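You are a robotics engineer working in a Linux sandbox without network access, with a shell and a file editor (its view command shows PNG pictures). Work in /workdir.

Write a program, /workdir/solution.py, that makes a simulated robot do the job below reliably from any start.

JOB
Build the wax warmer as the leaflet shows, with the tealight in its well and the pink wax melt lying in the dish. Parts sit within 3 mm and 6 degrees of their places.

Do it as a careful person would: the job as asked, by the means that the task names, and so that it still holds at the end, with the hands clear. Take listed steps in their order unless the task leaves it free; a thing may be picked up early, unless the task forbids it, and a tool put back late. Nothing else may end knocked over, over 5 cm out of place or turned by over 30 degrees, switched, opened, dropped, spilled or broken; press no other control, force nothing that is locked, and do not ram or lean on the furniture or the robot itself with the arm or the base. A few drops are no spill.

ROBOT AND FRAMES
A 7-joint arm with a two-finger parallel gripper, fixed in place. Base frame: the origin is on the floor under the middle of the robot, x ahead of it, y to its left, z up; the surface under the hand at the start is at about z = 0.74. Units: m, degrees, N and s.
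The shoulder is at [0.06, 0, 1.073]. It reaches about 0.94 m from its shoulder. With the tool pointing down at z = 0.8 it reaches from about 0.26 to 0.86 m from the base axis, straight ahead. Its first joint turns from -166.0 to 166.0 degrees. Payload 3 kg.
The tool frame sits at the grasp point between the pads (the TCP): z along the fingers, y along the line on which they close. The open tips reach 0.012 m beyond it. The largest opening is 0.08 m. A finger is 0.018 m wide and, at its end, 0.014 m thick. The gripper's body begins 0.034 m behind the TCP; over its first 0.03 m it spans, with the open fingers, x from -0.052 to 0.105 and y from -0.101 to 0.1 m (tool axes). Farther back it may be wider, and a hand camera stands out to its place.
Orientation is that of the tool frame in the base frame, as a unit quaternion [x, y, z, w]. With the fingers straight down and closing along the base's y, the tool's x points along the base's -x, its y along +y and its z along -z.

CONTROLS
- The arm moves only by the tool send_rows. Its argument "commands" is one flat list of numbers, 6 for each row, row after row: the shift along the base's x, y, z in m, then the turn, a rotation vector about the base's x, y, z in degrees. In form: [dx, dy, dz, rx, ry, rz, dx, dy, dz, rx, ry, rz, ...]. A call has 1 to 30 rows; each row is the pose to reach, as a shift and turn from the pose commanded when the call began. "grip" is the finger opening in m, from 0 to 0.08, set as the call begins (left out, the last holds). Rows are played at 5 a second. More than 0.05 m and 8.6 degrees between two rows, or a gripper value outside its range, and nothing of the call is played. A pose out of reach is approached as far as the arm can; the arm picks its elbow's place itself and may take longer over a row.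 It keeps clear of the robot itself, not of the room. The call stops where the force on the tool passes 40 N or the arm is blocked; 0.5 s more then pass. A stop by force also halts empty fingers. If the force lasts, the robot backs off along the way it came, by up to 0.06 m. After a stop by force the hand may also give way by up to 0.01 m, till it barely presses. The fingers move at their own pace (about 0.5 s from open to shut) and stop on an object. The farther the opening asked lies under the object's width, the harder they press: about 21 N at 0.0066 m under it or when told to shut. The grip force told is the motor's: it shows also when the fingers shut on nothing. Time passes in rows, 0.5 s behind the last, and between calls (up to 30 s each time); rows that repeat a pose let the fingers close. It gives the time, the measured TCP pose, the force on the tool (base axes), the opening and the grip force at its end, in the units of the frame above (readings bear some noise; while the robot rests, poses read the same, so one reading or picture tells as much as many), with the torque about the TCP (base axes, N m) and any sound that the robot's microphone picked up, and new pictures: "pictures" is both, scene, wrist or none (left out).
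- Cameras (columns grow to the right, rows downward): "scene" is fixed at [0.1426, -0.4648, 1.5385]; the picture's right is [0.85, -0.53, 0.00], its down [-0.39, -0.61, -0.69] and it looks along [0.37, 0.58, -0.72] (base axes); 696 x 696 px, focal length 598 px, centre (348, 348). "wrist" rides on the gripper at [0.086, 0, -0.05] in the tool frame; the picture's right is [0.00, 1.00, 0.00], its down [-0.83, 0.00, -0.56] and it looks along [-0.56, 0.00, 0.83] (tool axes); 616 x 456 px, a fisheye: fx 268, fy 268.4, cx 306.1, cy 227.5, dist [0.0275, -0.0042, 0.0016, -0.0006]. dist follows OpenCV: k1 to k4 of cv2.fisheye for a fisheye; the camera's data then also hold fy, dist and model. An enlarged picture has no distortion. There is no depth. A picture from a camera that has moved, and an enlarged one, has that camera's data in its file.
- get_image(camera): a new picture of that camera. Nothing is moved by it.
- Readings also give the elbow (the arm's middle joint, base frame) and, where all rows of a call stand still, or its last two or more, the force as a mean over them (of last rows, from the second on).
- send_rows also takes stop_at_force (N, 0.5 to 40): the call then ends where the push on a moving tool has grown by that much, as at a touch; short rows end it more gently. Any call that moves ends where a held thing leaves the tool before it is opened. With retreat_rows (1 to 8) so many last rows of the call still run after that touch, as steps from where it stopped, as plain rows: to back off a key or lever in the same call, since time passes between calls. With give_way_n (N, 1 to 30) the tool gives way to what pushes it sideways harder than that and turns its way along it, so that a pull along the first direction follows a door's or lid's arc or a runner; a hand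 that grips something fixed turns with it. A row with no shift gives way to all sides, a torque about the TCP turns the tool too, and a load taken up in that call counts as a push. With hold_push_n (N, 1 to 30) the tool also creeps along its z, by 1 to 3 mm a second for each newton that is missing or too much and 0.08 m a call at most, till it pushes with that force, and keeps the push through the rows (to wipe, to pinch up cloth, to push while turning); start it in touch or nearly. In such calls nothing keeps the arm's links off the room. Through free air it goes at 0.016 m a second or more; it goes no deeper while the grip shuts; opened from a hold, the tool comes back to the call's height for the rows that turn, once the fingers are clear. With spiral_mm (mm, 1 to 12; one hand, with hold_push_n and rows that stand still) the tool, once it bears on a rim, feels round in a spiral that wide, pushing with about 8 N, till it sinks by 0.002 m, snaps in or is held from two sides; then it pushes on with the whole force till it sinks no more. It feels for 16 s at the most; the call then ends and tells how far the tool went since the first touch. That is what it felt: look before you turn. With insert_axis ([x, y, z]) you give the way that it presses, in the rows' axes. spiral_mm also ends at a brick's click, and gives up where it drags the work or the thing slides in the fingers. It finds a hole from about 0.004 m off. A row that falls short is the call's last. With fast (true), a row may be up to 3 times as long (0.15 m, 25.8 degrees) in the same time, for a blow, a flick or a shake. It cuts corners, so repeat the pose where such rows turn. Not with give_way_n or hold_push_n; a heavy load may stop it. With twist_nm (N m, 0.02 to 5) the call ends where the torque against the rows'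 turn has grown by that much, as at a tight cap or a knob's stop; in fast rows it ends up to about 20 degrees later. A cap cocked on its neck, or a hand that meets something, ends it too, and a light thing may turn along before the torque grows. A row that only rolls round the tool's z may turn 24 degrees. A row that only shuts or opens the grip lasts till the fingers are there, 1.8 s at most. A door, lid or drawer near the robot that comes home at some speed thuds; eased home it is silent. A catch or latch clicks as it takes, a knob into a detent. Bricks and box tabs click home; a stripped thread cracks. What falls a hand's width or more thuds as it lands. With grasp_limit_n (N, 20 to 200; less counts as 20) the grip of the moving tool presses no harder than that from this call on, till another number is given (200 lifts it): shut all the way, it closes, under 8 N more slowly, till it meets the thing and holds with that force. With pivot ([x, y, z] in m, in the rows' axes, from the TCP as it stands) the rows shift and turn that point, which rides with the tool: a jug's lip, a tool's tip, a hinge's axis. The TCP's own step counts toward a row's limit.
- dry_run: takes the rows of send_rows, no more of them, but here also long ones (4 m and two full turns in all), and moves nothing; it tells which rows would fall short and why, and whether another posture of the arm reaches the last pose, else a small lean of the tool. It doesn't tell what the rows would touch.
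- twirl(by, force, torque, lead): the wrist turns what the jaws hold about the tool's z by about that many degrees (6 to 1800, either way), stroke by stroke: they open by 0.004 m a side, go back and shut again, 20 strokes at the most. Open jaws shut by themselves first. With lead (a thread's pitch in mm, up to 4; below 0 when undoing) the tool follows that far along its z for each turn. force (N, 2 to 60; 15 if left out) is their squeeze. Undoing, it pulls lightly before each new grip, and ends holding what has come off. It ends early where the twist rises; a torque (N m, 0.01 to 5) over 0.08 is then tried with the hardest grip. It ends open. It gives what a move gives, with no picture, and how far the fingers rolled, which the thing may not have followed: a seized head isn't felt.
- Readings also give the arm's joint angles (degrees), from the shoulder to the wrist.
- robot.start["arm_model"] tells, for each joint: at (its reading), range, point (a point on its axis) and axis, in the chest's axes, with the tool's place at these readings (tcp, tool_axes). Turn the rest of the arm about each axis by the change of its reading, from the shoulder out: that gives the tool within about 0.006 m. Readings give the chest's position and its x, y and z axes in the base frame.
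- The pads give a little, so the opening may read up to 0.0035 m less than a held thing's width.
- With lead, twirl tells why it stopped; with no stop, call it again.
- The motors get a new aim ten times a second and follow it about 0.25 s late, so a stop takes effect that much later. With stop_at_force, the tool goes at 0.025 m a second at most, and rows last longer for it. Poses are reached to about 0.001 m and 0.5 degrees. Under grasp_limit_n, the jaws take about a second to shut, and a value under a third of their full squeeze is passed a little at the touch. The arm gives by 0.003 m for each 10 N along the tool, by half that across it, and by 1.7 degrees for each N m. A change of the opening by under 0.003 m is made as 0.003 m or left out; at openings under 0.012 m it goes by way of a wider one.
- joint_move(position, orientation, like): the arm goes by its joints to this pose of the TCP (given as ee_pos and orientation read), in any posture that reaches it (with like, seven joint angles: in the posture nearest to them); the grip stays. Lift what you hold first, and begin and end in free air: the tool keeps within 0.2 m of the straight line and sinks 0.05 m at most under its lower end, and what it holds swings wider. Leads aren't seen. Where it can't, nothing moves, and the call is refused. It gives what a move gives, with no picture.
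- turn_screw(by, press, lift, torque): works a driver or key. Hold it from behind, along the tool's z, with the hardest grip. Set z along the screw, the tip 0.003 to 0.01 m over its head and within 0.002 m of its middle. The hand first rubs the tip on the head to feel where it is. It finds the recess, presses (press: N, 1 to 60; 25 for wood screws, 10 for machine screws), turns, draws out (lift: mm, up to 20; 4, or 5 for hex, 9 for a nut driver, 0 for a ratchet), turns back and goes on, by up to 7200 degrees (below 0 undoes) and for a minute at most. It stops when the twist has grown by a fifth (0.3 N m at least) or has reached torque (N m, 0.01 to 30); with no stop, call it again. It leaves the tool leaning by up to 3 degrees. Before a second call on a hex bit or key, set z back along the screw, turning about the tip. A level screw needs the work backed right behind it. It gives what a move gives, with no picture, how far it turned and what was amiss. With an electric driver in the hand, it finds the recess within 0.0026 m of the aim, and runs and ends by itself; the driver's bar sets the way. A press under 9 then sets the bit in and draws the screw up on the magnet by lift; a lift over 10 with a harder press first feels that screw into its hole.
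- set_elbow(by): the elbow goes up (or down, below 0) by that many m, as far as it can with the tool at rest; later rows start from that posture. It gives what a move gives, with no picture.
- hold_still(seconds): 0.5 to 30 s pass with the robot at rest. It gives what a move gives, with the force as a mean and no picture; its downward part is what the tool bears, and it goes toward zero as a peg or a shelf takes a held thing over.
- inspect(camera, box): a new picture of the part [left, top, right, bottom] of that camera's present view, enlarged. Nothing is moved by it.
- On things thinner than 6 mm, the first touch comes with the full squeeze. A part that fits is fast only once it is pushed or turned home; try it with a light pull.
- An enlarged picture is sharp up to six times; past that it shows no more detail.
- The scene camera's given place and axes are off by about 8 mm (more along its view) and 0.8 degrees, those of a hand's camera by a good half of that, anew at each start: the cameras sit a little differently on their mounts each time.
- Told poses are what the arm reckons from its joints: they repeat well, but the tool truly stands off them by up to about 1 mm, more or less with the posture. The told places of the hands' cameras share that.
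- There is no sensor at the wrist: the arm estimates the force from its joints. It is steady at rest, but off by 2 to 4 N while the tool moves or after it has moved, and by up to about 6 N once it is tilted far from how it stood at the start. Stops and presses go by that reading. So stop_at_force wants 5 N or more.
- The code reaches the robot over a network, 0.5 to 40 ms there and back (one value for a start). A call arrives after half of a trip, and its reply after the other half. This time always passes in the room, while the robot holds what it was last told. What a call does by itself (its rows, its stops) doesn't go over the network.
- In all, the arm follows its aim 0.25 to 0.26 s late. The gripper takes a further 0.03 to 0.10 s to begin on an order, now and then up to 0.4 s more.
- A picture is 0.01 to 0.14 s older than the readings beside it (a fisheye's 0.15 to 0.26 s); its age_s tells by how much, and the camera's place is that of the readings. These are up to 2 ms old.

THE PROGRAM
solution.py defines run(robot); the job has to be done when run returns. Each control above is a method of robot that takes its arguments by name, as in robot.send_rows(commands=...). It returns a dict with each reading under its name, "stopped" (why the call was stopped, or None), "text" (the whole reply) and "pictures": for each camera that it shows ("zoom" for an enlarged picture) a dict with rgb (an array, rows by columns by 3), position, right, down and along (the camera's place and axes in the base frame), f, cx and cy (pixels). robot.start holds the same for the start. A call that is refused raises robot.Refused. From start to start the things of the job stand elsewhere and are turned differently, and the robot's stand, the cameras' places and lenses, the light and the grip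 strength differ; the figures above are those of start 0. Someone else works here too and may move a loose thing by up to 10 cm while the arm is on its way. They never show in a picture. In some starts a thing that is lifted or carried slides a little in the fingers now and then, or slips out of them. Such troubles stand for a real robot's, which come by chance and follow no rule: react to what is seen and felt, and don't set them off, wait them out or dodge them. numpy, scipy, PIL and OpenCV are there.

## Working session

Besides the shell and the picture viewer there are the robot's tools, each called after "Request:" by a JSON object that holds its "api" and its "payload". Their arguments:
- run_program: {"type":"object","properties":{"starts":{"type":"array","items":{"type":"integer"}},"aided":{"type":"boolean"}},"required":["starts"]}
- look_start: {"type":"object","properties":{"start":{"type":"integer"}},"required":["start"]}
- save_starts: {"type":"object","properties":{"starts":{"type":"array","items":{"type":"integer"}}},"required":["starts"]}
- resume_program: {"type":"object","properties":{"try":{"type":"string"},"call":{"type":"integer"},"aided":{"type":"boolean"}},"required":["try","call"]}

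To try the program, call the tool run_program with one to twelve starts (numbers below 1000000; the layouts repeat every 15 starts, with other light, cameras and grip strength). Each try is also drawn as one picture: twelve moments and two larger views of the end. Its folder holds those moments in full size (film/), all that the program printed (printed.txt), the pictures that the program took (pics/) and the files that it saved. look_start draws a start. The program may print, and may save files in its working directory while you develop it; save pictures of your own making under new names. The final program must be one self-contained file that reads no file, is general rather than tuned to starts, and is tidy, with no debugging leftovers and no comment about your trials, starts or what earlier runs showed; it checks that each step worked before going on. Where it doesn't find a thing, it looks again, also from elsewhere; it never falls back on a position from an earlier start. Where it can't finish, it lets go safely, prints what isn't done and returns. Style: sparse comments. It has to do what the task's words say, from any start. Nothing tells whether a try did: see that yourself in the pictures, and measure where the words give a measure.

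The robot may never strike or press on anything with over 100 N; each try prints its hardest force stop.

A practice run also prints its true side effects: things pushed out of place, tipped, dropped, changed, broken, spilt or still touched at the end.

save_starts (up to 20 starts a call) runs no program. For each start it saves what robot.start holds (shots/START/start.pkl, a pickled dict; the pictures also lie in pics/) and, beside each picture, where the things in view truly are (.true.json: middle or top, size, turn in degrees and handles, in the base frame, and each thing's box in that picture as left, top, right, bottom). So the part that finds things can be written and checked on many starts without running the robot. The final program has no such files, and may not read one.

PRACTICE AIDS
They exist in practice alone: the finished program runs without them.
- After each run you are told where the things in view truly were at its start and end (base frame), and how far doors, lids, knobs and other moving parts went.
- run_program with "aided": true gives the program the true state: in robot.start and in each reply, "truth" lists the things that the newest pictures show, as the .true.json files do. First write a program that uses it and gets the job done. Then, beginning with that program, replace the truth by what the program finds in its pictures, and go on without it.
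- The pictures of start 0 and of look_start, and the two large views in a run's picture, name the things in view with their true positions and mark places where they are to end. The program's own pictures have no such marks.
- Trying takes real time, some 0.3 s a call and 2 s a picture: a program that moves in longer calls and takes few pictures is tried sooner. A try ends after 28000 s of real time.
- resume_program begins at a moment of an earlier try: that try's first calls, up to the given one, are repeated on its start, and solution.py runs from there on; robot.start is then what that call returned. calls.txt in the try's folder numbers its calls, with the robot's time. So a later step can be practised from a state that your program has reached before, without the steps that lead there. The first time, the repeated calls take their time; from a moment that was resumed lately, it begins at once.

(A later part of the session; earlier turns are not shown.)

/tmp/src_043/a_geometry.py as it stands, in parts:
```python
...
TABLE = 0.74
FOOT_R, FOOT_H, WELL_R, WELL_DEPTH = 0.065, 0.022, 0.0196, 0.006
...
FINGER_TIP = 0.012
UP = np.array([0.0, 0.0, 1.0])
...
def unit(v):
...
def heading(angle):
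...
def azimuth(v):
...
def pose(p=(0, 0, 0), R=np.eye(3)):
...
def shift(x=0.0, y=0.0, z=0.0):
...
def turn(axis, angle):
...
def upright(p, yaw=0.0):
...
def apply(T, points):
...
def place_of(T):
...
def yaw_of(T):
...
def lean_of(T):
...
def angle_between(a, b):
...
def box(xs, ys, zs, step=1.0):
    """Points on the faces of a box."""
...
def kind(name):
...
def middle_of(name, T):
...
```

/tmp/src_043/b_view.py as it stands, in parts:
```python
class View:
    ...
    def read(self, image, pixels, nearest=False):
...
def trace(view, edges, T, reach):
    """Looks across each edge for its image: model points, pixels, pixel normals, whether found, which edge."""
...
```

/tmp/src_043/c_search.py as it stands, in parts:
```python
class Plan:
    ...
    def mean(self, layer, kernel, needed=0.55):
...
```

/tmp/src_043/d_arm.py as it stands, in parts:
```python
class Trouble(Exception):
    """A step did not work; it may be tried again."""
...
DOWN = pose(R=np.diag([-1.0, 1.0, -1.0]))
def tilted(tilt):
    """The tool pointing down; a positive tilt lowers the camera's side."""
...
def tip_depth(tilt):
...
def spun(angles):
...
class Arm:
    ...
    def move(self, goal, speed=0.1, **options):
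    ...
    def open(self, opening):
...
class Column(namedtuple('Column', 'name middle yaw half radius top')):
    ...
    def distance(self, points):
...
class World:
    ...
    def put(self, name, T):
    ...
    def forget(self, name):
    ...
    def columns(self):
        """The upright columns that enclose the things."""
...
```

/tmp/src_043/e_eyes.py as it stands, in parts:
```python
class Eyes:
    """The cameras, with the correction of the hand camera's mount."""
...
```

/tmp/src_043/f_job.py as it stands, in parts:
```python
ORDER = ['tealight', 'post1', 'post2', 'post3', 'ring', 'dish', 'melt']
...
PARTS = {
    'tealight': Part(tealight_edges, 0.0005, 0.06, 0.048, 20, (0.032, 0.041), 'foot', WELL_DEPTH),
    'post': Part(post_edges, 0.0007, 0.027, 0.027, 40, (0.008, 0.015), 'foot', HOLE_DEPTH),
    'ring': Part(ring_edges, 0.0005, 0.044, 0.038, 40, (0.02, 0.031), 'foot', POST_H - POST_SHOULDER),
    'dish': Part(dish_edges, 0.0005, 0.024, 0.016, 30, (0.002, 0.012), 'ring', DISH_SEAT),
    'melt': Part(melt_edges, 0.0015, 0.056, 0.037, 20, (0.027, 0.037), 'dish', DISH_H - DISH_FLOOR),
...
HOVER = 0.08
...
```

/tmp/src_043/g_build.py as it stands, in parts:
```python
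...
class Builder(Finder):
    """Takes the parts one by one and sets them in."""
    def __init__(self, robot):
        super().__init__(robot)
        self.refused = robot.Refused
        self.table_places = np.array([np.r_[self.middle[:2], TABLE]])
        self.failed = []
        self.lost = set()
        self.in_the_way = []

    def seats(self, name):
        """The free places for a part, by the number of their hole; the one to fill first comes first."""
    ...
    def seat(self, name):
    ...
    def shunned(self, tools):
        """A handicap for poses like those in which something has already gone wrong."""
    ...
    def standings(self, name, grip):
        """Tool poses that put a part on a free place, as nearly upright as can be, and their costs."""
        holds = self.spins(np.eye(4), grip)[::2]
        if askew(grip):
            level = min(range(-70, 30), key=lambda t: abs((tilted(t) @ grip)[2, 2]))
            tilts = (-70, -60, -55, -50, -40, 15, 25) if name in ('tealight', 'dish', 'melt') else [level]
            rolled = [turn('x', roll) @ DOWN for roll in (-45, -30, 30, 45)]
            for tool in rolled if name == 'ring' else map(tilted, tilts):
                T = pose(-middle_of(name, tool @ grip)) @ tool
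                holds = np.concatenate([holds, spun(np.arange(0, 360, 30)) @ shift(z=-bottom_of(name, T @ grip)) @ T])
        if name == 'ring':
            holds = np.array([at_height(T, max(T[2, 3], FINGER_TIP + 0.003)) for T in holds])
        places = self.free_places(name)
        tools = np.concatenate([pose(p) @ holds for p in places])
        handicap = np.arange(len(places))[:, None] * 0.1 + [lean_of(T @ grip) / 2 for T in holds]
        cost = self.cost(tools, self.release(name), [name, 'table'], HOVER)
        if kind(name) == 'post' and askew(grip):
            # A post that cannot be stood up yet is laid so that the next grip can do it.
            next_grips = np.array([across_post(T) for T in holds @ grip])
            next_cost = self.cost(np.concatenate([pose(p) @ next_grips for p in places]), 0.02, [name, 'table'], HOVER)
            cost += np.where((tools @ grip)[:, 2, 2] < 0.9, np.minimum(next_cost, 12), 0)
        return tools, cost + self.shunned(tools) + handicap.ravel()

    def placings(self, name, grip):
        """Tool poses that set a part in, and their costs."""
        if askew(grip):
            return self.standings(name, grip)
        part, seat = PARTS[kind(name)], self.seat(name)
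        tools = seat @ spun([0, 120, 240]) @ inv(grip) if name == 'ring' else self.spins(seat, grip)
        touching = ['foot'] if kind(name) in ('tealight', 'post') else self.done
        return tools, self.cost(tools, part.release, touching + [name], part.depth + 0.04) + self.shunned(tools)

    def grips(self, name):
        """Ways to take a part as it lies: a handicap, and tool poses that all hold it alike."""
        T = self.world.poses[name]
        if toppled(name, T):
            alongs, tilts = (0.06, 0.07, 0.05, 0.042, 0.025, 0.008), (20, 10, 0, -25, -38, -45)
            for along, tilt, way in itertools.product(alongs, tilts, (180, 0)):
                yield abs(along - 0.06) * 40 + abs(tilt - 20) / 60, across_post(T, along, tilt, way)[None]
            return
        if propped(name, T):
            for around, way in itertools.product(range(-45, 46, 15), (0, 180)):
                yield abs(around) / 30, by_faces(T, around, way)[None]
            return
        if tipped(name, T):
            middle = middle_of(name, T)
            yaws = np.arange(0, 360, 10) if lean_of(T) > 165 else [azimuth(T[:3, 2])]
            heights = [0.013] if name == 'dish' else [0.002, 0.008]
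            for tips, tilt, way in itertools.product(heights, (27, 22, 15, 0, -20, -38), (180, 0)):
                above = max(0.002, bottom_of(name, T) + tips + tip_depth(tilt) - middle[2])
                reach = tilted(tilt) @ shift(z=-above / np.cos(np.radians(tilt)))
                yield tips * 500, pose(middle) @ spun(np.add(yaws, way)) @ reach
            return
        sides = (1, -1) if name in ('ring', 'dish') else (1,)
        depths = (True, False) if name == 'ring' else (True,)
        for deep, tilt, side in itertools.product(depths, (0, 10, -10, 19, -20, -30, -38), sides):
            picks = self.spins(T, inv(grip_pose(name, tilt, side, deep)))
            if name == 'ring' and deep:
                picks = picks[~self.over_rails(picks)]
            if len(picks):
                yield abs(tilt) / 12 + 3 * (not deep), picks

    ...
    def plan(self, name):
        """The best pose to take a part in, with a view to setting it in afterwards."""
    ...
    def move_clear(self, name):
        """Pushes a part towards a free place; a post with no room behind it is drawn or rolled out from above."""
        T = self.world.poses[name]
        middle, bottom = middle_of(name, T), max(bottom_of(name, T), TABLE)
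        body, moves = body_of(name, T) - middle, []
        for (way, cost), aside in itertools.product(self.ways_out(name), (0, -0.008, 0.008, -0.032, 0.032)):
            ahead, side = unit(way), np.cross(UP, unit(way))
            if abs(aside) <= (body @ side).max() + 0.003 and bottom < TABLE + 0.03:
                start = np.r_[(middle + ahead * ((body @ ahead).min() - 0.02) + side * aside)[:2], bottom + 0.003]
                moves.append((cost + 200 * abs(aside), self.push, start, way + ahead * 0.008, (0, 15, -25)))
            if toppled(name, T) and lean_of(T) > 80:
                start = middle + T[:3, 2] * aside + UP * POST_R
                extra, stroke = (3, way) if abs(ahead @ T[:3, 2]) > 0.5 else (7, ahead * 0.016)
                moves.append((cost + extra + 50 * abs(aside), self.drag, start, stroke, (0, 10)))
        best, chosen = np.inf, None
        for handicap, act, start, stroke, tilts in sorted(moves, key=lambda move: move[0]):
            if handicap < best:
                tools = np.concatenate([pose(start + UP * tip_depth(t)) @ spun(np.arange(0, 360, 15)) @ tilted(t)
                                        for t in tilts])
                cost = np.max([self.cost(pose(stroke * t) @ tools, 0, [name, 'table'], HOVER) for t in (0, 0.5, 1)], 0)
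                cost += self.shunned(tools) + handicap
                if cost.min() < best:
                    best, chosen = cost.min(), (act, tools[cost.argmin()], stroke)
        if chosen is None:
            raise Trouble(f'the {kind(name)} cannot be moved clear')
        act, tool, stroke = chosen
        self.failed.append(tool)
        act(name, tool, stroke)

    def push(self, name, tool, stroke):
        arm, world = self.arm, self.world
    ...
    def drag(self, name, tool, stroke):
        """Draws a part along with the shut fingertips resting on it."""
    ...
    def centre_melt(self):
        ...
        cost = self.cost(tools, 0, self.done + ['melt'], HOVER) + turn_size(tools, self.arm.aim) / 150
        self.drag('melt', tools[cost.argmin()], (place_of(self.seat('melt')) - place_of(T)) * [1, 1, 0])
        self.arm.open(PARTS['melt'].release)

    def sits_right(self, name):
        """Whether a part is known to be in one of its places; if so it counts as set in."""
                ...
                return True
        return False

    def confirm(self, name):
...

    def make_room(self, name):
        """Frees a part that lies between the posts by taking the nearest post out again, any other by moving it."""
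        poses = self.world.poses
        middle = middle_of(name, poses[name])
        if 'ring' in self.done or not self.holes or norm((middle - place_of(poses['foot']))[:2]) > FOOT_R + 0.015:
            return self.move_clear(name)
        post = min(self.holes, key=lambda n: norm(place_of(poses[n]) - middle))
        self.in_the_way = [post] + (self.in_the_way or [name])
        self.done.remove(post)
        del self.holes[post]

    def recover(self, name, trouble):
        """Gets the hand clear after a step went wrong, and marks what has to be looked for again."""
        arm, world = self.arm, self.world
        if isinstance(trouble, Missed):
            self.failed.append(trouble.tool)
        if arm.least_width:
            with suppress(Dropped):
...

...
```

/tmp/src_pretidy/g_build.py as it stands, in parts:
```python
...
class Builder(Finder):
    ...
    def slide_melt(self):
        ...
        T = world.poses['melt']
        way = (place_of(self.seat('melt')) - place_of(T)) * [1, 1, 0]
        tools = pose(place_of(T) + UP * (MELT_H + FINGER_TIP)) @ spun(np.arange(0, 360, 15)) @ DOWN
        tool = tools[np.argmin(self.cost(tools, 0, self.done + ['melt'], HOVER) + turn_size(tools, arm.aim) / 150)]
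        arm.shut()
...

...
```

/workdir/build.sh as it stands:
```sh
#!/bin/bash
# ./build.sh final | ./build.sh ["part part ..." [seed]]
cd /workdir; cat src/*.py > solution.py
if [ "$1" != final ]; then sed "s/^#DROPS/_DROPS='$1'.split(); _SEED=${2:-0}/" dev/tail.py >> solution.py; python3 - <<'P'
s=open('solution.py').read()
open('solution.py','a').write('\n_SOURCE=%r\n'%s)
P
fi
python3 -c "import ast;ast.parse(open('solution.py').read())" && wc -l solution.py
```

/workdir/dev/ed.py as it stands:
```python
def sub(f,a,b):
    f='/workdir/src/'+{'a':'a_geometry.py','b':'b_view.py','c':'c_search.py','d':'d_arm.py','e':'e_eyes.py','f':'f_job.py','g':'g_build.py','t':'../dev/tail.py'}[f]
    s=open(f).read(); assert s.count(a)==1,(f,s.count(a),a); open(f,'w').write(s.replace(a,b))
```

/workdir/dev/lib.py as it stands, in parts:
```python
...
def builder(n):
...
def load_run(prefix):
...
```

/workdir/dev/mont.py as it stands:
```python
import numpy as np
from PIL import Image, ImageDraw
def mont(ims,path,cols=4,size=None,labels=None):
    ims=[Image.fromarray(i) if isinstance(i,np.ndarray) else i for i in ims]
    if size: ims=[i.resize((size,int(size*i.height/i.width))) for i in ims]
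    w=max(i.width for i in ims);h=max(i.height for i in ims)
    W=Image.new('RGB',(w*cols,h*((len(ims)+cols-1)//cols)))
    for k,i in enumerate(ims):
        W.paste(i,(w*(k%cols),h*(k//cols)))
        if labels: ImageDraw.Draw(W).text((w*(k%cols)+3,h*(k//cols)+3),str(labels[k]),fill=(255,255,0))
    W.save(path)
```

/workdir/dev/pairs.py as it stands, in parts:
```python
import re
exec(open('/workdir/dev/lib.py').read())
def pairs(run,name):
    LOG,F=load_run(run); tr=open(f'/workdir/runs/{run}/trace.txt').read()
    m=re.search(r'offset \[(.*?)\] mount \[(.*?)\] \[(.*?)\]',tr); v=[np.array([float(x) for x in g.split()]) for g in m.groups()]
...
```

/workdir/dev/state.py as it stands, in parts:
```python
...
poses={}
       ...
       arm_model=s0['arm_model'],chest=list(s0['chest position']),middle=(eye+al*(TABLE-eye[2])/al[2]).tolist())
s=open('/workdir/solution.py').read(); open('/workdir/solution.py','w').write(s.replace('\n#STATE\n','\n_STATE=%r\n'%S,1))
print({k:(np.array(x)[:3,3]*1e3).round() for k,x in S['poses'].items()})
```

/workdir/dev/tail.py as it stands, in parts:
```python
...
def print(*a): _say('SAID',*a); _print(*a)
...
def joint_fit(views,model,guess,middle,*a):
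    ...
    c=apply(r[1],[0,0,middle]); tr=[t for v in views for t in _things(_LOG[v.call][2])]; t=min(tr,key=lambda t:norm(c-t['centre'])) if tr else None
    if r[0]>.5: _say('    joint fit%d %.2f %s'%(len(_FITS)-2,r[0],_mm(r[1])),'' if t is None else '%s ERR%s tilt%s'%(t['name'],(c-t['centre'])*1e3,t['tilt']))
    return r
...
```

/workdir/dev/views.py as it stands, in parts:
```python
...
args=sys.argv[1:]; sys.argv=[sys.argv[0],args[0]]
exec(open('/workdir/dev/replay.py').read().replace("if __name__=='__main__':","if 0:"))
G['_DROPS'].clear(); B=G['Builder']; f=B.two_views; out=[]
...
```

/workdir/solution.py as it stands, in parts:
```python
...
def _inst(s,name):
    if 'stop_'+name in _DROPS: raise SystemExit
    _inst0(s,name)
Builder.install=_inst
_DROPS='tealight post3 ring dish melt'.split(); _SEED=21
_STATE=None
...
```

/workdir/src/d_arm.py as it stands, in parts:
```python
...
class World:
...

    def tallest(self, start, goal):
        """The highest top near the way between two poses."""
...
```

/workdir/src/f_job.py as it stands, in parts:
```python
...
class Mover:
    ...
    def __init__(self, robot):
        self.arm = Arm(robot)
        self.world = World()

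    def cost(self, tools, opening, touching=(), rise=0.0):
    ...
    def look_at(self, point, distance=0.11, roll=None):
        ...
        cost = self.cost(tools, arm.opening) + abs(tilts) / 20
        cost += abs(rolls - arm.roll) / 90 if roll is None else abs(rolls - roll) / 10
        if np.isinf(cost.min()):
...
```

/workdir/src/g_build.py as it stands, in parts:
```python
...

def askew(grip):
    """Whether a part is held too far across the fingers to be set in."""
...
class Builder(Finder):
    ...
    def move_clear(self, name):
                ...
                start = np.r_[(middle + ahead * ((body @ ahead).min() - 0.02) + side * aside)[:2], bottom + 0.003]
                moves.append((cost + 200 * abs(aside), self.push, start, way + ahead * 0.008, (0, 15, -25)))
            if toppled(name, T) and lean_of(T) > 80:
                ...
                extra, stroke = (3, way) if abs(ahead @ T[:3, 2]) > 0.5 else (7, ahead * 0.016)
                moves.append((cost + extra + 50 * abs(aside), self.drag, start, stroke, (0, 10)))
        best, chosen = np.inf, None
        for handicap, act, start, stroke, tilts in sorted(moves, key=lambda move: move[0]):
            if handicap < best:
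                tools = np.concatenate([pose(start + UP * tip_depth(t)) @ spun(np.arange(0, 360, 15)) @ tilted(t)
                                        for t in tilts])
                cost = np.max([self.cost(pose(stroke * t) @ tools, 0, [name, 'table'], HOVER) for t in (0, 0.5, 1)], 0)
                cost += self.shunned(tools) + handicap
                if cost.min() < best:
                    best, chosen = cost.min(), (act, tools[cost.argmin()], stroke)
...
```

```bash
cd /workdir && python3 - <<'E'
exec(open('dev/pairs.py').read())
run='044_start77'
LOG,F=load_run(run); tr=open(f'runs/{run}/trace.txt').read()
i=tr.index('TROUBLE Hemmed the melt'); print('\n'.join(l[:150] for l in tr[i-1500:i+2500].split('\n') if 'joint fit' not in l))
E
```

```text
  #357 t569 rows14  [347.7 633.8 884.7] F [ 0.8 -0.2  0.4] w37.0 
  #359 t573 rows17  [383.5 612.9 885.2] F [-0.4  0.2  0.2] w37.0 
    examined True [355.4 605.5 740. ] lean 0.0 yaw -90
pick melt
  #361 t576 rows2 {'grip': 0.056} [383.4 613.  885.3] F [-0.5  0.2  0.2] w55.9 
TROUBLE Hemmed the melt cannot be reached
recover melt
make_room melt
move_clear melt
TROUBLE Trouble the melt cannot be moved clear
find melt
examine melt
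  #362 t580 rows6  [354.8 605.7 888.4] F [0.3 1.6 0.5] w55.9 
  #364 t584 rows18  [355.3 605.7 888.1] F [0.2 0.6 0.6] w55.9 
  #366 t588 rows6  [355.9 605.4 888.2] F [-0.7  0.6  0.4] w55.9 
  #368 t592 rows18  [355.4 605.2 888.6] F [0.  1.3 0.8] w55.9 
    examin
```

```bash
cd /workdir && cat > dev/scene.py <<'E'
# offline finished-warmer scenes with the melt or dish lying next to the foot
exec(open('/workdir/dev/lib.py').read())
def scene(n,name,angle,dist):
    b=builder(n); w=b.world
    places=[np.r_[T[:2,3],TABLE] for k,T in w.poses.items() if kind(k)!='post']
    b.table_places=np.mean(list(itertools.combinations_with_replacement(places,3)),axis=1)
    w.poses['rest']=upright(np.r_[w.poses['ring'][:2,3],TABLE],yaw_of(w.poses['ring'])-20)
    for k in ORDER[:ORDER.index(name)]:
        w.forget(k); w.put(k,b.seat(k)); assert b.sits_right(k)
    f=place_of(w.poses['foot']); w.put(name,upright(f+heading(azimuth(f)+angle)*dist))
    return b
def attempt(b,name):
    b.arm.opening=PARTS[name].opening
    try: t=b.plan(name); return 'P%d'%lean_of(t@DOWN)
    except Hemmed: pass
    got=[]
    b.push=lambda n,t,s: got.append((t,s)); b.drag=b.push
    try: b.move_clear(name); return 'push%d'%(norm(got[0][1])*1e3)
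    except Trouble: return '---'
if __name__=='__main__':
    name=sys.argv[1]
    for n in (2,5,7,10,13):
        for d in [float(x) for x in sys.argv[2:]]:
            print(n,d,' '.join('%-7s'%attempt(scene(n,name,a,d),name) for a in range(0,360,45)),flush=True)
E
(OMP_NUM_THREADS=1 python3 dev/scene.py melt .083 .095 .11 > /tmp/m.txt &  OMP_NUM_THREADS=1 python3 dev/scene.py dish .103 .12 > /tmp/d.txt; wait); cat /tmp/m.txt /tmp/d.txt
```

```text
2 0.083 ---     P37     P37     P37     ---     P37     P37     P37    
2 0.095 P18     P37     P37     P37     P37     P18     P18     P37    
2 0.11 P18     P30     P29     P10     P0      P18     P19     P18    
5 0.083 ---     ---     P37     P37     ---     P37     P37     ---    
5 0.095 ---     ---     P37     P19     P18     P18     P18     ---    
5 0.11 ---     ---     P18     P9      P9      P18     P18     ---    
7 0.083 P37     P37     P37     P37     ---     P37     P37     P37    
7 0.095 P37     P37     P37     P37     push26  P18     P18     P37    
7 0.11 P30     P29     P29     P29     P0      P29     P18     P18    
10 0.083 P37     P37     P37     P37     ---     P37     P37     P37    
10 0.095 P37     P37     P37     P37     push26  P37     P19     P37    
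10 0.11 P18     P29     P29     P30     P0      P29     P18     P18    
13 0.083 ---     ---     P37     P37     ---     P37     P37     ---    
13 0.095 ---     ---     P37     P37     push26  P18     P18     ---    
13 0.11 ---     ---     P30     P29     P0      P18     P18     P19    
2 0.103 P17     P24     P24     P17     P15     P17     P24     P17    
2 0.12 P15     P15     P17     P15     P15     P15     P15     P15    
5 0.103 ---     P24     P33     P15     P15     P15     P15     P15    
5 0.12 ---     P24     P24     P15     P15     P15     P15     P17    
7 0.103 P24     P15     P24     P15     P15     P17     P24     P17    
7 0.12 P15     P15     P17     P15     P15     P15     P17     P15    
10 0.103 P17     P24     P24     P17     P15     P17     P24     P15    
10 0.12 P15     P15     P17     P15     P15     P15     P15     P15    
13 0.103 P24     P15     P17     P15     P15     P15     P17     P24    
13 0.12 ---     P15     P17     P17     P15     P15     P15     P15    
```

```bash
cd /workdir && python3 - <<'E'
exec(open('dev/ed.py').read())
sub('g','''self.push, start, way + ahead * 0.008, (0, 15, -25)))''','''self.push, start, way + ahead * 0.008, PUSHING))''')
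sub('g','''self.drag, start, stroke, (0, 10)))''','''self.drag, start, stroke, DRAGGING))''')
sub('g','''        for handicap, act, start, stroke, tilts in sorted(moves, key=lambda move: move[0]):
            if handicap < best:
                tools = np.concatenate([pose(start + UP * tip_depth(t)) @ spun(np.arange(0, 360, 15)) @ tilted(t)
                                        for t in tilts])
                cost = np.max([self.cost(pose(stroke * t) @ tools, 0, [name, 'table'], HOVER) for t in (0, 0.5, 1)], 0)
                cost += self.shunned(tools) + handicap
''','''        for handicap, act, start, stroke, pokes in sorted(moves, key=lambda move: move[0]):
            if handicap < best:
                tools = pose(start) @ pokes
                cost = handicap + self.shunned(tools) + angle_between(tools[:, :3, 2], -UP) / 40
                for part in (0, 0.5, 1):
                    left = cost < best
                    cost[left] += self.cost(pose(stroke * part) @ tools[left], 0, [name, 'table'], HOVER) / 3
''')
sub('g','''def askew(grip):''','''def poking(tilts, rolls):
    """Tool poses in which the shut fingertips stand on the origin."""
    tools = [turn('x', roll) @ tilted(tilt) for tilt, roll in itertools.product(tilts, rolls)]
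    tips = box((-0.009, 0.009), (-0.014, 0.014), (0, FINGER_TIP))
    return np.concatenate([spun(np.arange(0, 360, 15)) @ shift(z=-apply(T, tips)[:, 2].min()) @ T
                           @ shift(z=-FINGER_TIP) @ shift(z=FINGER_TIP) for T in tools])


PUSHING, DRAGGING = poking((0, 15, 28, -25, -40), (0, -25, 25)), poking((0, 10), [0])


def askew(grip):''')
sub('g','''T
                           @ shift(z=-FINGER_TIP) @ shift(z=FINGER_TIP) for T in tools])''','''T for T in tools])''')
E
(time OMP_NUM_THREADS=1 python3 dev/scene.py melt .083 .095 .11 > /tmp/m.txt &  OMP_NUM_THREADS=1 python3 dev/scene.py dish .103 .12 > /tmp/d.txt; wait); cat /tmp/m.txt; grep -e "---\|push" /tmp/d.txt
```

```text
2 0.083 push78  P37     P37     P37     push48  P37     P37     P37    
2 0.095 P18     P37     P37     P37     P37     P18     P18     P37    
2 0.11 P18     P30     P29     P10     P0      P18     P19     P18    
5 0.083 ---     ---     P37     P37     push78  P37     P37     ---    
5 0.095 ---     ---     P37     P19     P18     P18     P18     ---    
5 0.11 ---     ---     P18     P9      P9      P18     P18     push26 
7 0.083 P37     P37     P37     P37     push48  P37     P37     P37    
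7 0.095 P37     P37     P37     P37     push108 P18     P18     P37    
7 0.11 P30     P29     P29     P29     P0      P29     P18     P18    
10 0.083 P37     P37     P37     P37     push107 P37     P37     P37    
10 0.095 P37     P37     P37     P37     push78  P37     P19     P37    
10 0.11 P18     P29     P29     P30     P0      P29     P18     P18    
13 0.083 ---     ---     P37     P37     push48  P37     P37     ---    
13 0.095 ---     push26  P37     P37     push108 P18     P18     push26 
13 0.11 ---     push26  P30     P29     P0      P18     P18     P19    
5 0.103 ---     P24     P33     P15     P15     P15     P15     P15    
5 0.12 ---     P24     P24     P15     P15     P15     P15     P17    
13 0.12 ---     P15     P17     P17     P15     P15     P15     P15    
real	1m14.268s
user	1m12.348s
sys	0m1.626s
```

```bash
cd /workdir && n=$(grep -n "TROUBLE Hemmed the melt" runs/044_start77/trace.txt | head -1 | cut -d: -f1); tail -n +$n runs/044_start77/trace.txt | awk '/examined/{print; c++; if(c>2) exit} /joint fit/{l[++k]=$0; if(k%4==0) print}' | cut -c1-140 | tail -12; python3 dev/show.py 044_start77 c358 c360 c363 c365 c367 c369
```

```text
    joint fit563 0.52 [354.3 598.4 749.7] lean 83.3 yaw 81 wax melt ERR[-0.   1.7  2.7] tilt0
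    joint fit573 0.63 [357.4 605.3 755.7] lean 164.7 yaw -92 wax melt ERR[-0.8 -0.1 -0.5] tilt0
    joint fit581 0.54 [353.8 605.2 739.9] lean 13.4 yaw -179 wax melt ERR[-0.2  0.2  0.2] tilt0
    joint fit589 0.50 [350.8 598.9 749.4] lean 82.9 yaw 56 wax melt ERR[0.3 0.2 2.4] tilt0
    examined False 
    joint fit601 0.62 [355.7 605.  740.2] lean 1.5 yaw -0 wax melt ERR[-0.3  0.2  0.7] tilt0
    joint fit609 0.62 [355.6 605.1 740.3] lean 1.2 yaw -86 wax melt ERR[-0.2  0.2  0.8] tilt0
    joint fit623 0.56 [355.6 604.2 740.7] lean 7.3 yaw -1 wax melt ERR[0.  0.1 1.1] tilt0
    joint fit635 0.50 [353.9 603.1 743.2] lean 19.8 yaw -86 wax melt ERR[ 0.7 -1.2  3.2] tilt0
    examined True [352.3 603.7 744.9] lean 29.2 yaw 4
    joint fit649 0.56 [350.9 605.7 742. ] lean 23.2 yaw 4 wax melt ERR[-1.8  0.4  1.8] tilt0
    examined False 
```

View /workdir/a.png

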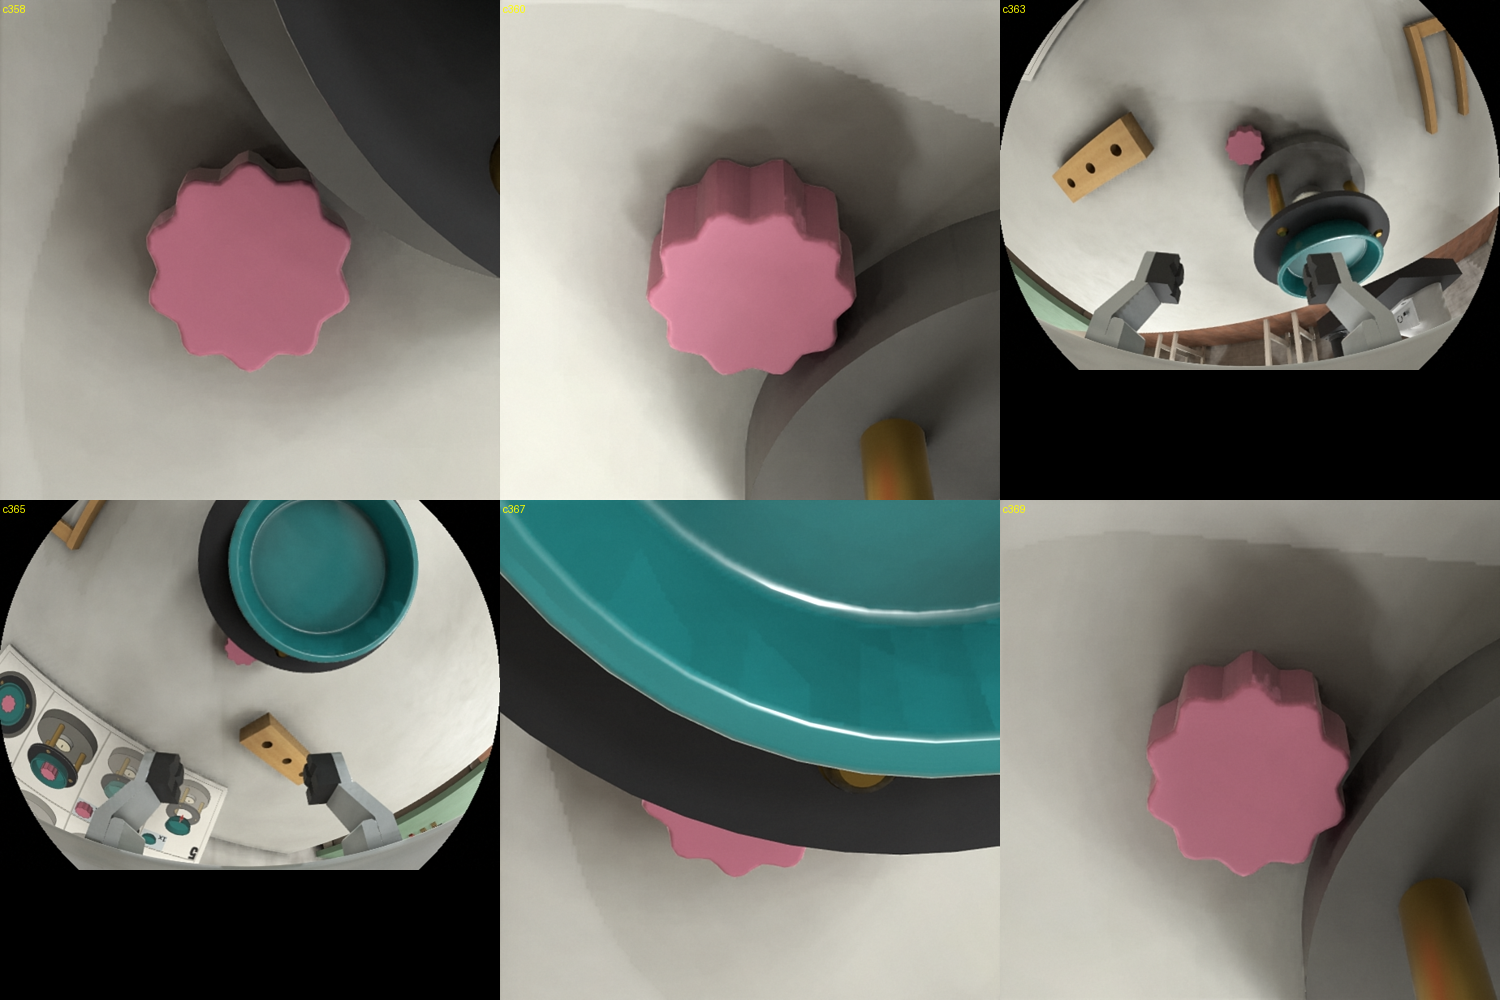

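```bash
cd /workdir && python3 - <<'E'
exec(open('dev/ed.py').read())
sub('d','''    def tallest(self, start, goal):''','''    def hides(self, point, eyes):
        """Whether a wide thing stands between the point and each of these places."""
        sight = point + (eyes - point)[:, None] * np.linspace(0.2, 1, 9)[:, None]
        hidden = np.zeros(len(eyes), bool)
        for column in self.columns():
            if column.radius > 0.03 and column.distance(point) > 0:
                hidden |= np.any((column.distance(sight) < 0.012) & (sight[..., 2] < column.top), axis=1)
        return hidden

    def tallest(self, start, goal):''')
sub('f','''        cost += abs(rolls - arm.roll) / 90 if roll is None''','''        cost += 8 * self.world.hides(point, place_of(tools @ self.eyes.told_mount))
        cost += abs(rolls - arm.roll) / 90 if roll is None''')
sub('f','''        self.arm = Arm(robot)
''','''        self.arm = Arm(robot)
        self.eyes = Eyes(robot, self.arm)
''')
sub('f','''        super().__init__(robot)
        self.eyes = Eyes(robot, self.arm)
''','''        super().__init__(robot)
''')
sub('g','''        if askew(grip):
            return self.standings(name, grip)''','''        if askew(grip) or name in self.in_the_way:
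            return self.standings(name, grip)''')
sub('g','''        """Tool poses that set a part in, and their costs."""''','''        """Tool poses that set a part in, or down if it cannot go in yet, and their costs."""''')
sub('g','''        """Pushes a part towards a free place; a post with no room behind it is drawn or rolled out from above."""''',
'''        """Pushes a part towards a free place, or draws or rolls a post there; tells whether there was a way."""''')
sub('g','''            raise Trouble(f'the {kind(name)} cannot be moved clear')
''','''            return False
''')
sub('g','''        act(name, tool, stroke)
''','''        act(name, tool, stroke)
        return True
''')
sub('g','''        self.drag('melt', tools[cost.argmin()], (place_of(self.seat('melt')) - place_of(T)) * [1, 1, 0])
''','''        way = (place_of(self.seat('melt')) - place_of(T)) * [1, 1, 0]
        self.drag('melt', tools[cost.argmin()], way + unit(way) * DRAG_LAG)
''')
sub('g','''PUSHING, DRAGGING = poking((0, 15, 28, -25, -40), (0, -25, 25)), poking((0, 10), [0])
''','''PUSHING, DRAGGING = poking((0, 15, 28, -25, -40), (0, -25, 25)), poking((0, 10), [0])
DRAG_LAG = 0.0018
''')
sub('g','''        T = self.world.poses[name]
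        for hole, seat in self.seats(name).items():
            off = middle_of(name, T) - middle_of(name, seat)
            if norm(off[:2]) < 0.0024 and -0.004 < off[2] < 0.0025 and lean_of(T) < (2.5 if name == 'ring' else 4):''','''        T = self.world.poses[name]
        aside, lean = 0.0019 if name == 'melt' else 0.0024, 2.5 if name == 'ring' else 4
        for hole, seat in self.seats(name).items():
            off = middle_of(name, T) - middle_of(name, seat)
            if norm(off[:2]) < aside and -0.004 < off[2] < 0.0025 and lean_of(T) < lean:''')
s=open('src/g_build.py').read(); a=s.index('    def make_room'); b=s.index('    def recover')
sub('g',s[a:b],'''    def make_room(self, name):
        """Frees a part by moving it or, if the warmer hems it in, by taking the top part or nearest post off again."""
        world = self.world
        middle = middle_of(name, world.poses[name])
        apart = norm((middle - place_of(world.poses['foot']))[:2]) if self.holes else np.inf
        if apart > FOOT_R + 0.015 and self.move_clear(name) or apart > 2 * FOOT_R:
            return
        if 'ring' in self.done:
            other = self.done[-1]
            del world.parents[other]
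        else:
            other = min(self.holes, key=lambda post: norm(place_of(world.poses[post]) - middle))
            del self.holes[other]
        self.in_the_way = [other] + (self.in_the_way or [name])
        self.done.remove(other)

''')
sub('t','''_SEED=0
''','''_SEED=0
_mc0=Builder.move_clear
Builder.move_clear=lambda s,n: False if 'nopush' in _DROPS else _mc0(s,n)
''')
E
awk 'length>120' src/*.py; grep -n "^37[0-2] \|^36[89] " runs/044_start77/calls.txt; ./build.sh && python3 dev/state.py 044_start77 360 6
```

```text
368:368 568.9 s inspect
369:369 572.9 s send_rows
370:370 572.9 s inspect
371:371 576.2 s send_rows
372:372 579.9 s send_rows
2361 solution.py
{'foot': array([319., 530., 740.]), 'tealight': array([319., 530., 756.]), 'holder': array([300., 761., 740.]), 'ring': array([319., 529., 824.]), 'dish': array([319., 528., 820.]), 'melt': array([356., 605., 740.]), 'rest': array([500., 429., 740.]), 'post1': array([335., 573., 747.]), 'post2': array([348., 494., 747.]), 'post3': array([273., 522., 747.])}
```

Request:
{"api": "resume_program", "payload": {"try": "044_start77", "call": 371, "aided": true}}

```text
start 77: the program ran to its end; ended at 664 s after 54 calls; force stops 0; side effects: none; picture: runs/045_start77/film.png
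truly, at the start (base frame, m): warmer foot middle [0.319, 0.53, 0.751], turned -140.0 degrees; brass post middle [0.271, 0.796, 0.788], turned -50.0 degrees; brass post middle [0.3, 0.762, 0.788], turned -50.0 degrees; brass post middle [0.328, 0.727, 0.788], turned -50.0 degrees; tealight middle [0.184, 0.727, 0.748], turned 137.0 degrees; dish ring middle [0.5, 0.429, 0.755], turned -24.0 degrees; wax dish middle [0.625, 0.303, 0.755], turned -50.0 degrees; wax melt middle [0.382, 0.662, 0.748], turned -135.0 degrees
truly, at the end (base frame, m): warmer foot middle [0.319, 0.53, 0.751], turned -140.0 degrees; brass post middle [0.274, 0.522, 0.789], turned -26.0 degrees; brass post middle [0.348, 0.494, 0.789], turned 103.0 degrees; tealight middle [0.319, 0.53, 0.764], turned -124.0 degrees; dish ring middle [0.319, 0.53, 0.827], turned -21.0 degrees; wax dish middle [0.318, 0.53, 0.836], turned -24.0 degrees; wax melt middle [0.318, 0.53, 0.841], turned -148.0 degrees; ring rest middle [0.5, 0.429, 0.746], turned -44.0 degrees; post holder middle [0.3, 0.761, 0.751], turned -51.0 degrees; leaflet middle [0.604, 0.793, 0.873], turned -43.0 degrees
```

```bash
cd /workdir && grep -v "joint fit" runs/045_start77/trace.txt | head -42 | cut -c1-150; ./build.sh nopush && python3 dev/state.py 044_start77 360 6 >/dev/null
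```

```text
find melt
examine melt
  #1 t579 rows4  [356.1 605.7 888. ] F [-0.8  0.5 -0.1] w55.9 
  #3 t582 rows16  [348.7 633.1 884.7] F [-0.5  0.1 -0.1] w55.9 
  #5 t587 rows7  [355.4 605.9 888.4] F [-0.8  0.5  0.3] w55.9 
  #7 t591 rows17  [382.9 606.6 885.7] F [-0.8  0.6  0.4] w55.9 
  #8 t592 rows3  [384.4 605.5 885.6] F [-0.6  1.2  0. ] w55.9 
    examined True [356.  605.3 740. ] lean 0.0 yaw -91
pick melt
  #10 t595 rows2 {'grip': 0.056} [384.4 605.5 885.6] F [-0.6  1.1  0. ] w55.9 
TROUBLE Hemmed the melt cannot be reached
recover melt
make_room melt
move_clear melt
push melt
  #11 t599 rows5 {'grip': 0.0, 'grasp_limit_n': 30} [384.3 605.5 885.6] F [-0.7  1.1  0. ] w0.0 
  #12 t603 rows16  [386.2 595.  884.8] F [0.3 0.3 0.2] w0.0 
  #13 t607 rows18  [387.8 584.8 837.5] F [0.2 0.3 0.7] w0.0 
  #14 t611 rows11 {'stop_at_force': 7.0} [387.4 585.  757.9] F [0.3 0.5 0.3] w0.0 
  #15 t614 rows10 {'stop_at_force': 7.0} [332.3 639.6 757.4] F [-0.4  0.1  1. ] w0.0 
  #16 t616 rows3  [335.  637.2 757.9] F [0.4 0.3 0.6] w0.0 
  #17 t618 rows9  [335.6 637.2 798.2] F [ 0.7  1.1 -0.4] w0.0 
find melt
examine melt
  #18 t620 rows10  [306.5 655.2 888.1] F [1.7 2.  0.8] w0.0 
  MOVED wax melt [0.356, 0.605, 0.748] [0.306, 0.656, 0.748] -147.0 -150.0 0
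  #20 t625 rows18  [306.8 655.1 887.9] F [-0.2  0.5  0.2] w0.0 
  #22 t628 rows3  [306.4 656.2 887.7] F [ 0.4  0.7 -0.5] w0.0 
  #24 t632 rows18  [306.3 656.1 888.5] F [-0.4  0.7  1.1] w0.0 
    examined True [306.  655.6 740. ] lean 0.0 yaw -91
pick melt
  #26 t636 rows2 {'grip': 0.056} [306.4 656.1 888.5] F [-0.4  0.7  1.1] w55.9 
  #27 t639 rows10  [306.1 656.  841. ] F [0.1 1.  0.7] w55.9 
    fit104 @28 fit melt zoom q0.91 e0.92 n117 [305.9 655.6 740. ] lean 0.0 yaw -93 d[-0.1 -0.  -0. ] ERR[-0.1 -0.4  0.5] tilt0 x5
  #29 t641 rows8  [306.2 655.4 776.6] F [0.2 0.6 1.2] w55.9 
    fit109 @30 fit melt zoom q0.89 e0.90 n111 [305.9 656.  739.9] lean 0.0 yaw -91 d[ 0.   0.4 -0.1] ERR[-0.1 -0.   0.4] tilt0 x5
  #31 t642 rows3  [306.  656.3 776.4] F [-0.3 -0.2  1.3] w55.9 
  #32 t644 rows4 {'stop_at_force': 7.0} [306.  655.9 760.3] F [0.4 0.4 1.2] w55.9 
  #33 t645 rows5 {'grip': 0.0, 'grasp_limit_n': 20} [306.2 656.  760.7] F [-0.1  0.1  1.2] w33.1 
  #34 t647 rows8  [306.  656.1 785.6] F [-0.5  0.7 -1. ] w33.1 
line_up melt
  #35 t650 rows12  [318.6 529.7 900.4] F [-0.2  0.3  0.7] w33.1 
2361 solution.py
```

Request:
{"api": "resume_program", "payload": {"try": "044_start77", "call": 371, "aided": true}}

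```text
start 77: the program ran to its end; ended at 1093 s after 284 calls; force stops 0; side effects: none; picture: runs/046_start77/film.png
truly, at the start (base frame, m): warmer foot middle [0.319, 0.53, 0.751], turned -140.0 degrees; brass post middle [0.271, 0.796, 0.788], turned -50.0 degrees; brass post middle [0.3, 0.762, 0.788], turned -50.0 degrees; brass post middle [0.328, 0.727, 0.788], turned -50.0 degrees; tealight middle [0.184, 0.727, 0.748], turned 137.0 degrees; dish ring middle [0.5, 0.429, 0.755], turned -24.0 degrees; wax dish middle [0.625, 0.303, 0.755], turned -50.0 degrees; wax melt middle [0.382, 0.662, 0.748], turned -135.0 degrees
truly, at the end (base frame, m): warmer foot middle [0.319, 0.53, 0.751], turned -140.0 degrees; brass post middle [0.386, 0.598, 0.783], turned -86.0 degrees; brass post middle [0.44, 0.463, 0.783], turned 103.0 degrees; brass post middle [0.313, 0.608, 0.783], turned -60.0 degrees; tealight middle [0.32, 0.53, 0.764], turned -124.0 degrees; dish ring middle [0.433, 0.54, 0.755], turned -81.0 degrees; wax dish middle [0.338, 0.657, 0.755], turned 37.0 degrees; wax melt middle [0.356, 0.604, 0.748], turned -147.0 degrees; post holder middle [0.3, 0.763, 0.751], turned -50.0 degrees; ring rest middle [0.5, 0.429, 0.746], turned -44.0 degrees; leaflet middle [0.604, 0.793, 0.873], turned -43.0 degrees
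Stopped: the melt cannot be reached. Not set in: post1, post2, post3, ring, dish, melt.
```

```bash
cd /workdir && grep -E "^[a-zA-Z]|examined|MOVED|stopped|heard" runs/046_start77/trace.txt | grep -v "^examine\|^find\|^touch\|force$" | cut -c1-120 | head -60
```

```text
    examined True [355.8 605.5 740. ] lean 0.0 yaw -179
pick melt
TROUBLE Hemmed the melt cannot be reached
recover melt
make_room melt
pick dish
put_down
  MOVED wax dish [0.319, 0.528, 0.835] [0.338, 0.657, 0.755] -23.0 37.0 0
    examined True [355.5 605.  740. ] lean 0.0 yaw -178
pick melt
TROUBLE Hemmed the melt cannot be reached
recover melt
make_room melt
pick ring
put_down
  MOVED dish ring [0.319, 0.529, 0.827] [0.433, 0.54, 0.755] -20.0 -81.0 12
    examined True [356.6 604.3 740. ] lean 0.0 yaw 88
pick melt
TROUBLE Hemmed the melt cannot be reached
recover melt
make_room melt
pick post1
put_down
    examined True [355.6 605.2 740. ] lean 0.0 yaw 152
pick melt
TROUBLE Hemmed the melt cannot be reached
recover melt
make_room melt
pick post2
put_down
    examined True [354.9 608.5 740.6] lean 15.3 yaw 95
pick melt
TROUBLE Hemmed the melt cannot be reached
recover melt
make_room melt
pick post3
put_down
    examined True [356.3 605.4 740. ] lean 0.0 yaw 90
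pick melt
TROUBLE Hemmed the melt cannot be reached
recover melt
make_room melt
    examined True [356.  605.3 740. ] lean 0.0 yaw -90
pick melt
TROUBLE Hemmed the melt cannot be reached
recover melt
make_room melt
    examined True [356.2 605.3 740. ] lean 0.0 yaw -90
pick melt
TROUBLE Hemmed the melt cannot be reached
recover melt
make_room melt
    examined True [356.3 605.2 740. ] lean 0.0 yaw -2
pick melt
TROUBLE Hemmed the melt cannot be reached
recover melt
make_room melt
    examined True [356.3 605.4 740. ] lean 0.0 yaw -179
pick melt
TROUBLE Hemmed the melt cannot be reached
```

```bash
cd /workdir && python3 - <<'E'
exec(open('dev/ed.py').read())
s=open('dev/state.py').read()
s=s.replace("s=open('/workdir/solution.py').read();","S['places']=[[p[0]/1e3,p[1]/1e3,TABLE] for k,p in eval(re.findall(r\"(\\{'foot'.*\\}) leaflet\",tr)[-1]).items() if kind(k)!='post']\ns=open('/workdir/solution.py').read();")
open('dev/state.py','w').write(s)
sub('t',"""    if 'stop_'+name in _DROPS: raise SystemExit
""","""    if 'stop_'+name in _DROPS: raise SystemExit
    if _STATE: s.table_places=np.mean(list(itertools.combinations_with_replacement(np.array(_STATE['places']),3)),axis=1)
""")
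E
./build.sh nopush && python3 dev/state.py 044_start77 360 6 >/dev/null; grep -o "'places.*" solution.py | head -2 | tail -1 | cut -c1-300
```

```text
2362 solution.py
'places': [[0.318, 0.529, 0.74], [0.296, 0.761, 0.74], [0.182, 0.729, 0.74], [0.499, 0.425, 0.74], [0.63, 0.303, 0.74], [0.382, 0.663, 0.74]]}
```

Request:
{"api": "resume_program", "payload": {"try": "044_start77", "call": 371, "aided": true}}

```text
start 77: the program ran to its end; ended at 756 s after 121 calls; force stops 0; side effects: none; picture: runs/047_start77/film.png
truly, at the start (base frame, m): warmer foot middle [0.319, 0.53, 0.751], turned -140.0 degrees; brass post middle [0.271, 0.796, 0.788], turned -50.0 degrees; brass post middle [0.3, 0.762, 0.788], turned -50.0 degrees; brass post middle [0.328, 0.727, 0.788], turned -50.0 degrees; tealight middle [0.184, 0.727, 0.748], turned 137.0 degrees; dish ring middle [0.5, 0.429, 0.755], turned -24.0 degrees; wax dish middle [0.625, 0.303, 0.755], turned -50.0 degrees; wax melt middle [0.382, 0.662, 0.748], turned -135.0 degrees
truly, at the end (base frame, m): warmer foot middle [0.319, 0.53, 0.751], turned -140.0 degrees; brass post middle [0.274, 0.522, 0.789], turned -26.0 degrees; brass post middle [0.348, 0.495, 0.789], turned 102.0 degrees; tealight middle [0.319, 0.53, 0.764], turned -124.0 degrees; dish ring middle [0.319, 0.529, 0.827], turned -20.0 degrees; wax dish middle [0.319, 0.528, 0.835], turned -22.0 degrees; wax melt middle [0.319, 0.529, 0.841], turned -166.0 degrees; ring rest middle [0.5, 0.429, 0.746], turned -44.0 degrees; post holder middle [0.3, 0.761, 0.751], turned -51.0 degrees; leaflet middle [0.604, 0.793, 0.873], turned -43.0 degrees
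```

```bash
cd /workdir && grep -E "^[a-zA-Z]|examined|MOVED|stopped|heard" runs/047_start77/trace.txt | grep -v "^examine\|^find\|^touch\|force$\|^recover\|^make_room\|^line_up" | cut -c1-110 | head -50
```

```text
    examined True [355.9 605.5 740. ] lean 0.0 yaw -90
pick melt
TROUBLE Hemmed the melt cannot be reached
pick dish
put_down
  MOVED wax dish [0.319, 0.528, 0.835] [0.63, 0.302, 0.755] -23.0 -63.0 0
    examined True [355.8 605.5 740. ] lean 0.0 yaw 180
pick melt
put_down
  MOVED wax melt [0.356, 0.605, 0.748] [0.228, 0.663, 0.748] -147.0 -147.0 0
    examined True [630.3 302.4 740. ] lean 0.0 yaw -91
pick dish
confirm dish
    examined True [227.5 662.7 740. ] lean 0.0 yaw 180
pick melt
confirm dish
confirm melt
cpu 22 calls 119
```

```bash
cd /workdir && cp -r src /tmp/src_047 && cat dev/mc.py
```

```text
# Monte Carlo: lying posts near holder / foot; follow idealised steps until the post stands
import sys
exec(open('/workdir/dev/mk.py').read())
from multiprocessing import Pool
LEAF='-l' in sys.argv
def boxd(P,p,hx,hy):
    q=abs(apply(inv(P),p)[...,:2])-[hx,hy]; return norm(np.maximum(q,0),axis=-1)+np.minimum(q.max(-1),0)
def true_gap(w,T):
    p=apply(T,np.linspace(0.002,POST_H-0.002,18)[:,None]*UP); d=[boxd(w.poses['holder'],p,.07,.0225).min()]
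    for n,r in dict(foot=FOOT_R,melt=MELT_R,dish=.036,ring=RING_R).items(): d.append(norm(p[:,:2]-w.poses[n][:2,3],axis=1).min()-r)
    return min(d)-POST_R
def setup(seed):
    rng=np.random.default_rng(seed); b=mk(['/tmp/s63.pkl','/tmp/s60.pkl'][seed%2]); w=b.world; b.failed=[]
    h=w.poses['holder']; w.put('holder',h@turn('z',rng.uniform(-40,40)))
    while True:
        t=rng.uniform(0,1); m=place_of(h)*(1-t)+place_of(w.poses['foot'])*t+rng.normal(0,.06,3); m[2]=TABLE+POST_R
        yaw=rng.uniform(0,360)
        if LEAF: m=apply(w.leaflet,[rng.uniform(-.18,.18),-rng.uniform(.004,.09),POST_R]); yaw=yaw_of(w.leaflet)+rng.normal(0,25)+180*rng.integers(2)
        T=upright(m,yaw)@turn('y',90)@shift(z=-POST_H/2); g=min(true_gap(w,T),-apply(inv(w.leaflet)@T,[UP*0,UP*POST_H])[:,1].max()-.0035)
        if g>0.0005 and (g<.004 or LEAF or rng.random()<.15): break
    w.poses['post2']=T
    return b
def one(seed):
    b=setup(seed); w=b.world; steps=[]
    def mv(tag,lead):
        def f(name,tool,stroke):
            T=w.poses[name]; m=middle_of(name,T); off=np.cross(unit(stroke),place_of(tool)-m)[2]
            R=pose(m)@turn('z',-np.sign(off)*min(60,norm(stroke)/.05*57))@pose(-m) if tag=='push' and abs(off)>.02 else np.eye(4)
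            if tag=='drag' and abs(unit(stroke)@T[:3,2])<.5: steps.append('roll'); w.poses[name]=pose(stroke/2)@T; return
            steps.append(tag); w.poses[name]=pose((stroke-unit(stroke)*lead)*(1 if R[0,0]==1 else .35))@R@T
        return f
    b.push,b.drag=mv('push',.008),mv('drag',0)
    for _ in range(16):
        T=w.poses['post2']
        try:
            p=b.plan('post2'); tools,c=b.standings('post2',inv(p)@T); w.poses['post2']=T=tools[c.argmin()]@inv(p)@T
            if lean_of(T)<10: return '+'.join(steps+['stand']),seed
            steps.append('lay')
        except Hemmed:
            try: b.move_clear('post2')
            except Trouble: return '+'.join(steps+['STUCK']),seed
    return '+'.join(steps+['LONG']),seed
if __name__=='__main__':
    with Pool(2) as P: R=P.map(one,range(int(sys.argv[1])),1)
    from collections import Counter
    print(Counter(r[0] for r in R)); print([r for r in R if 'stand' not in r[0]])
```

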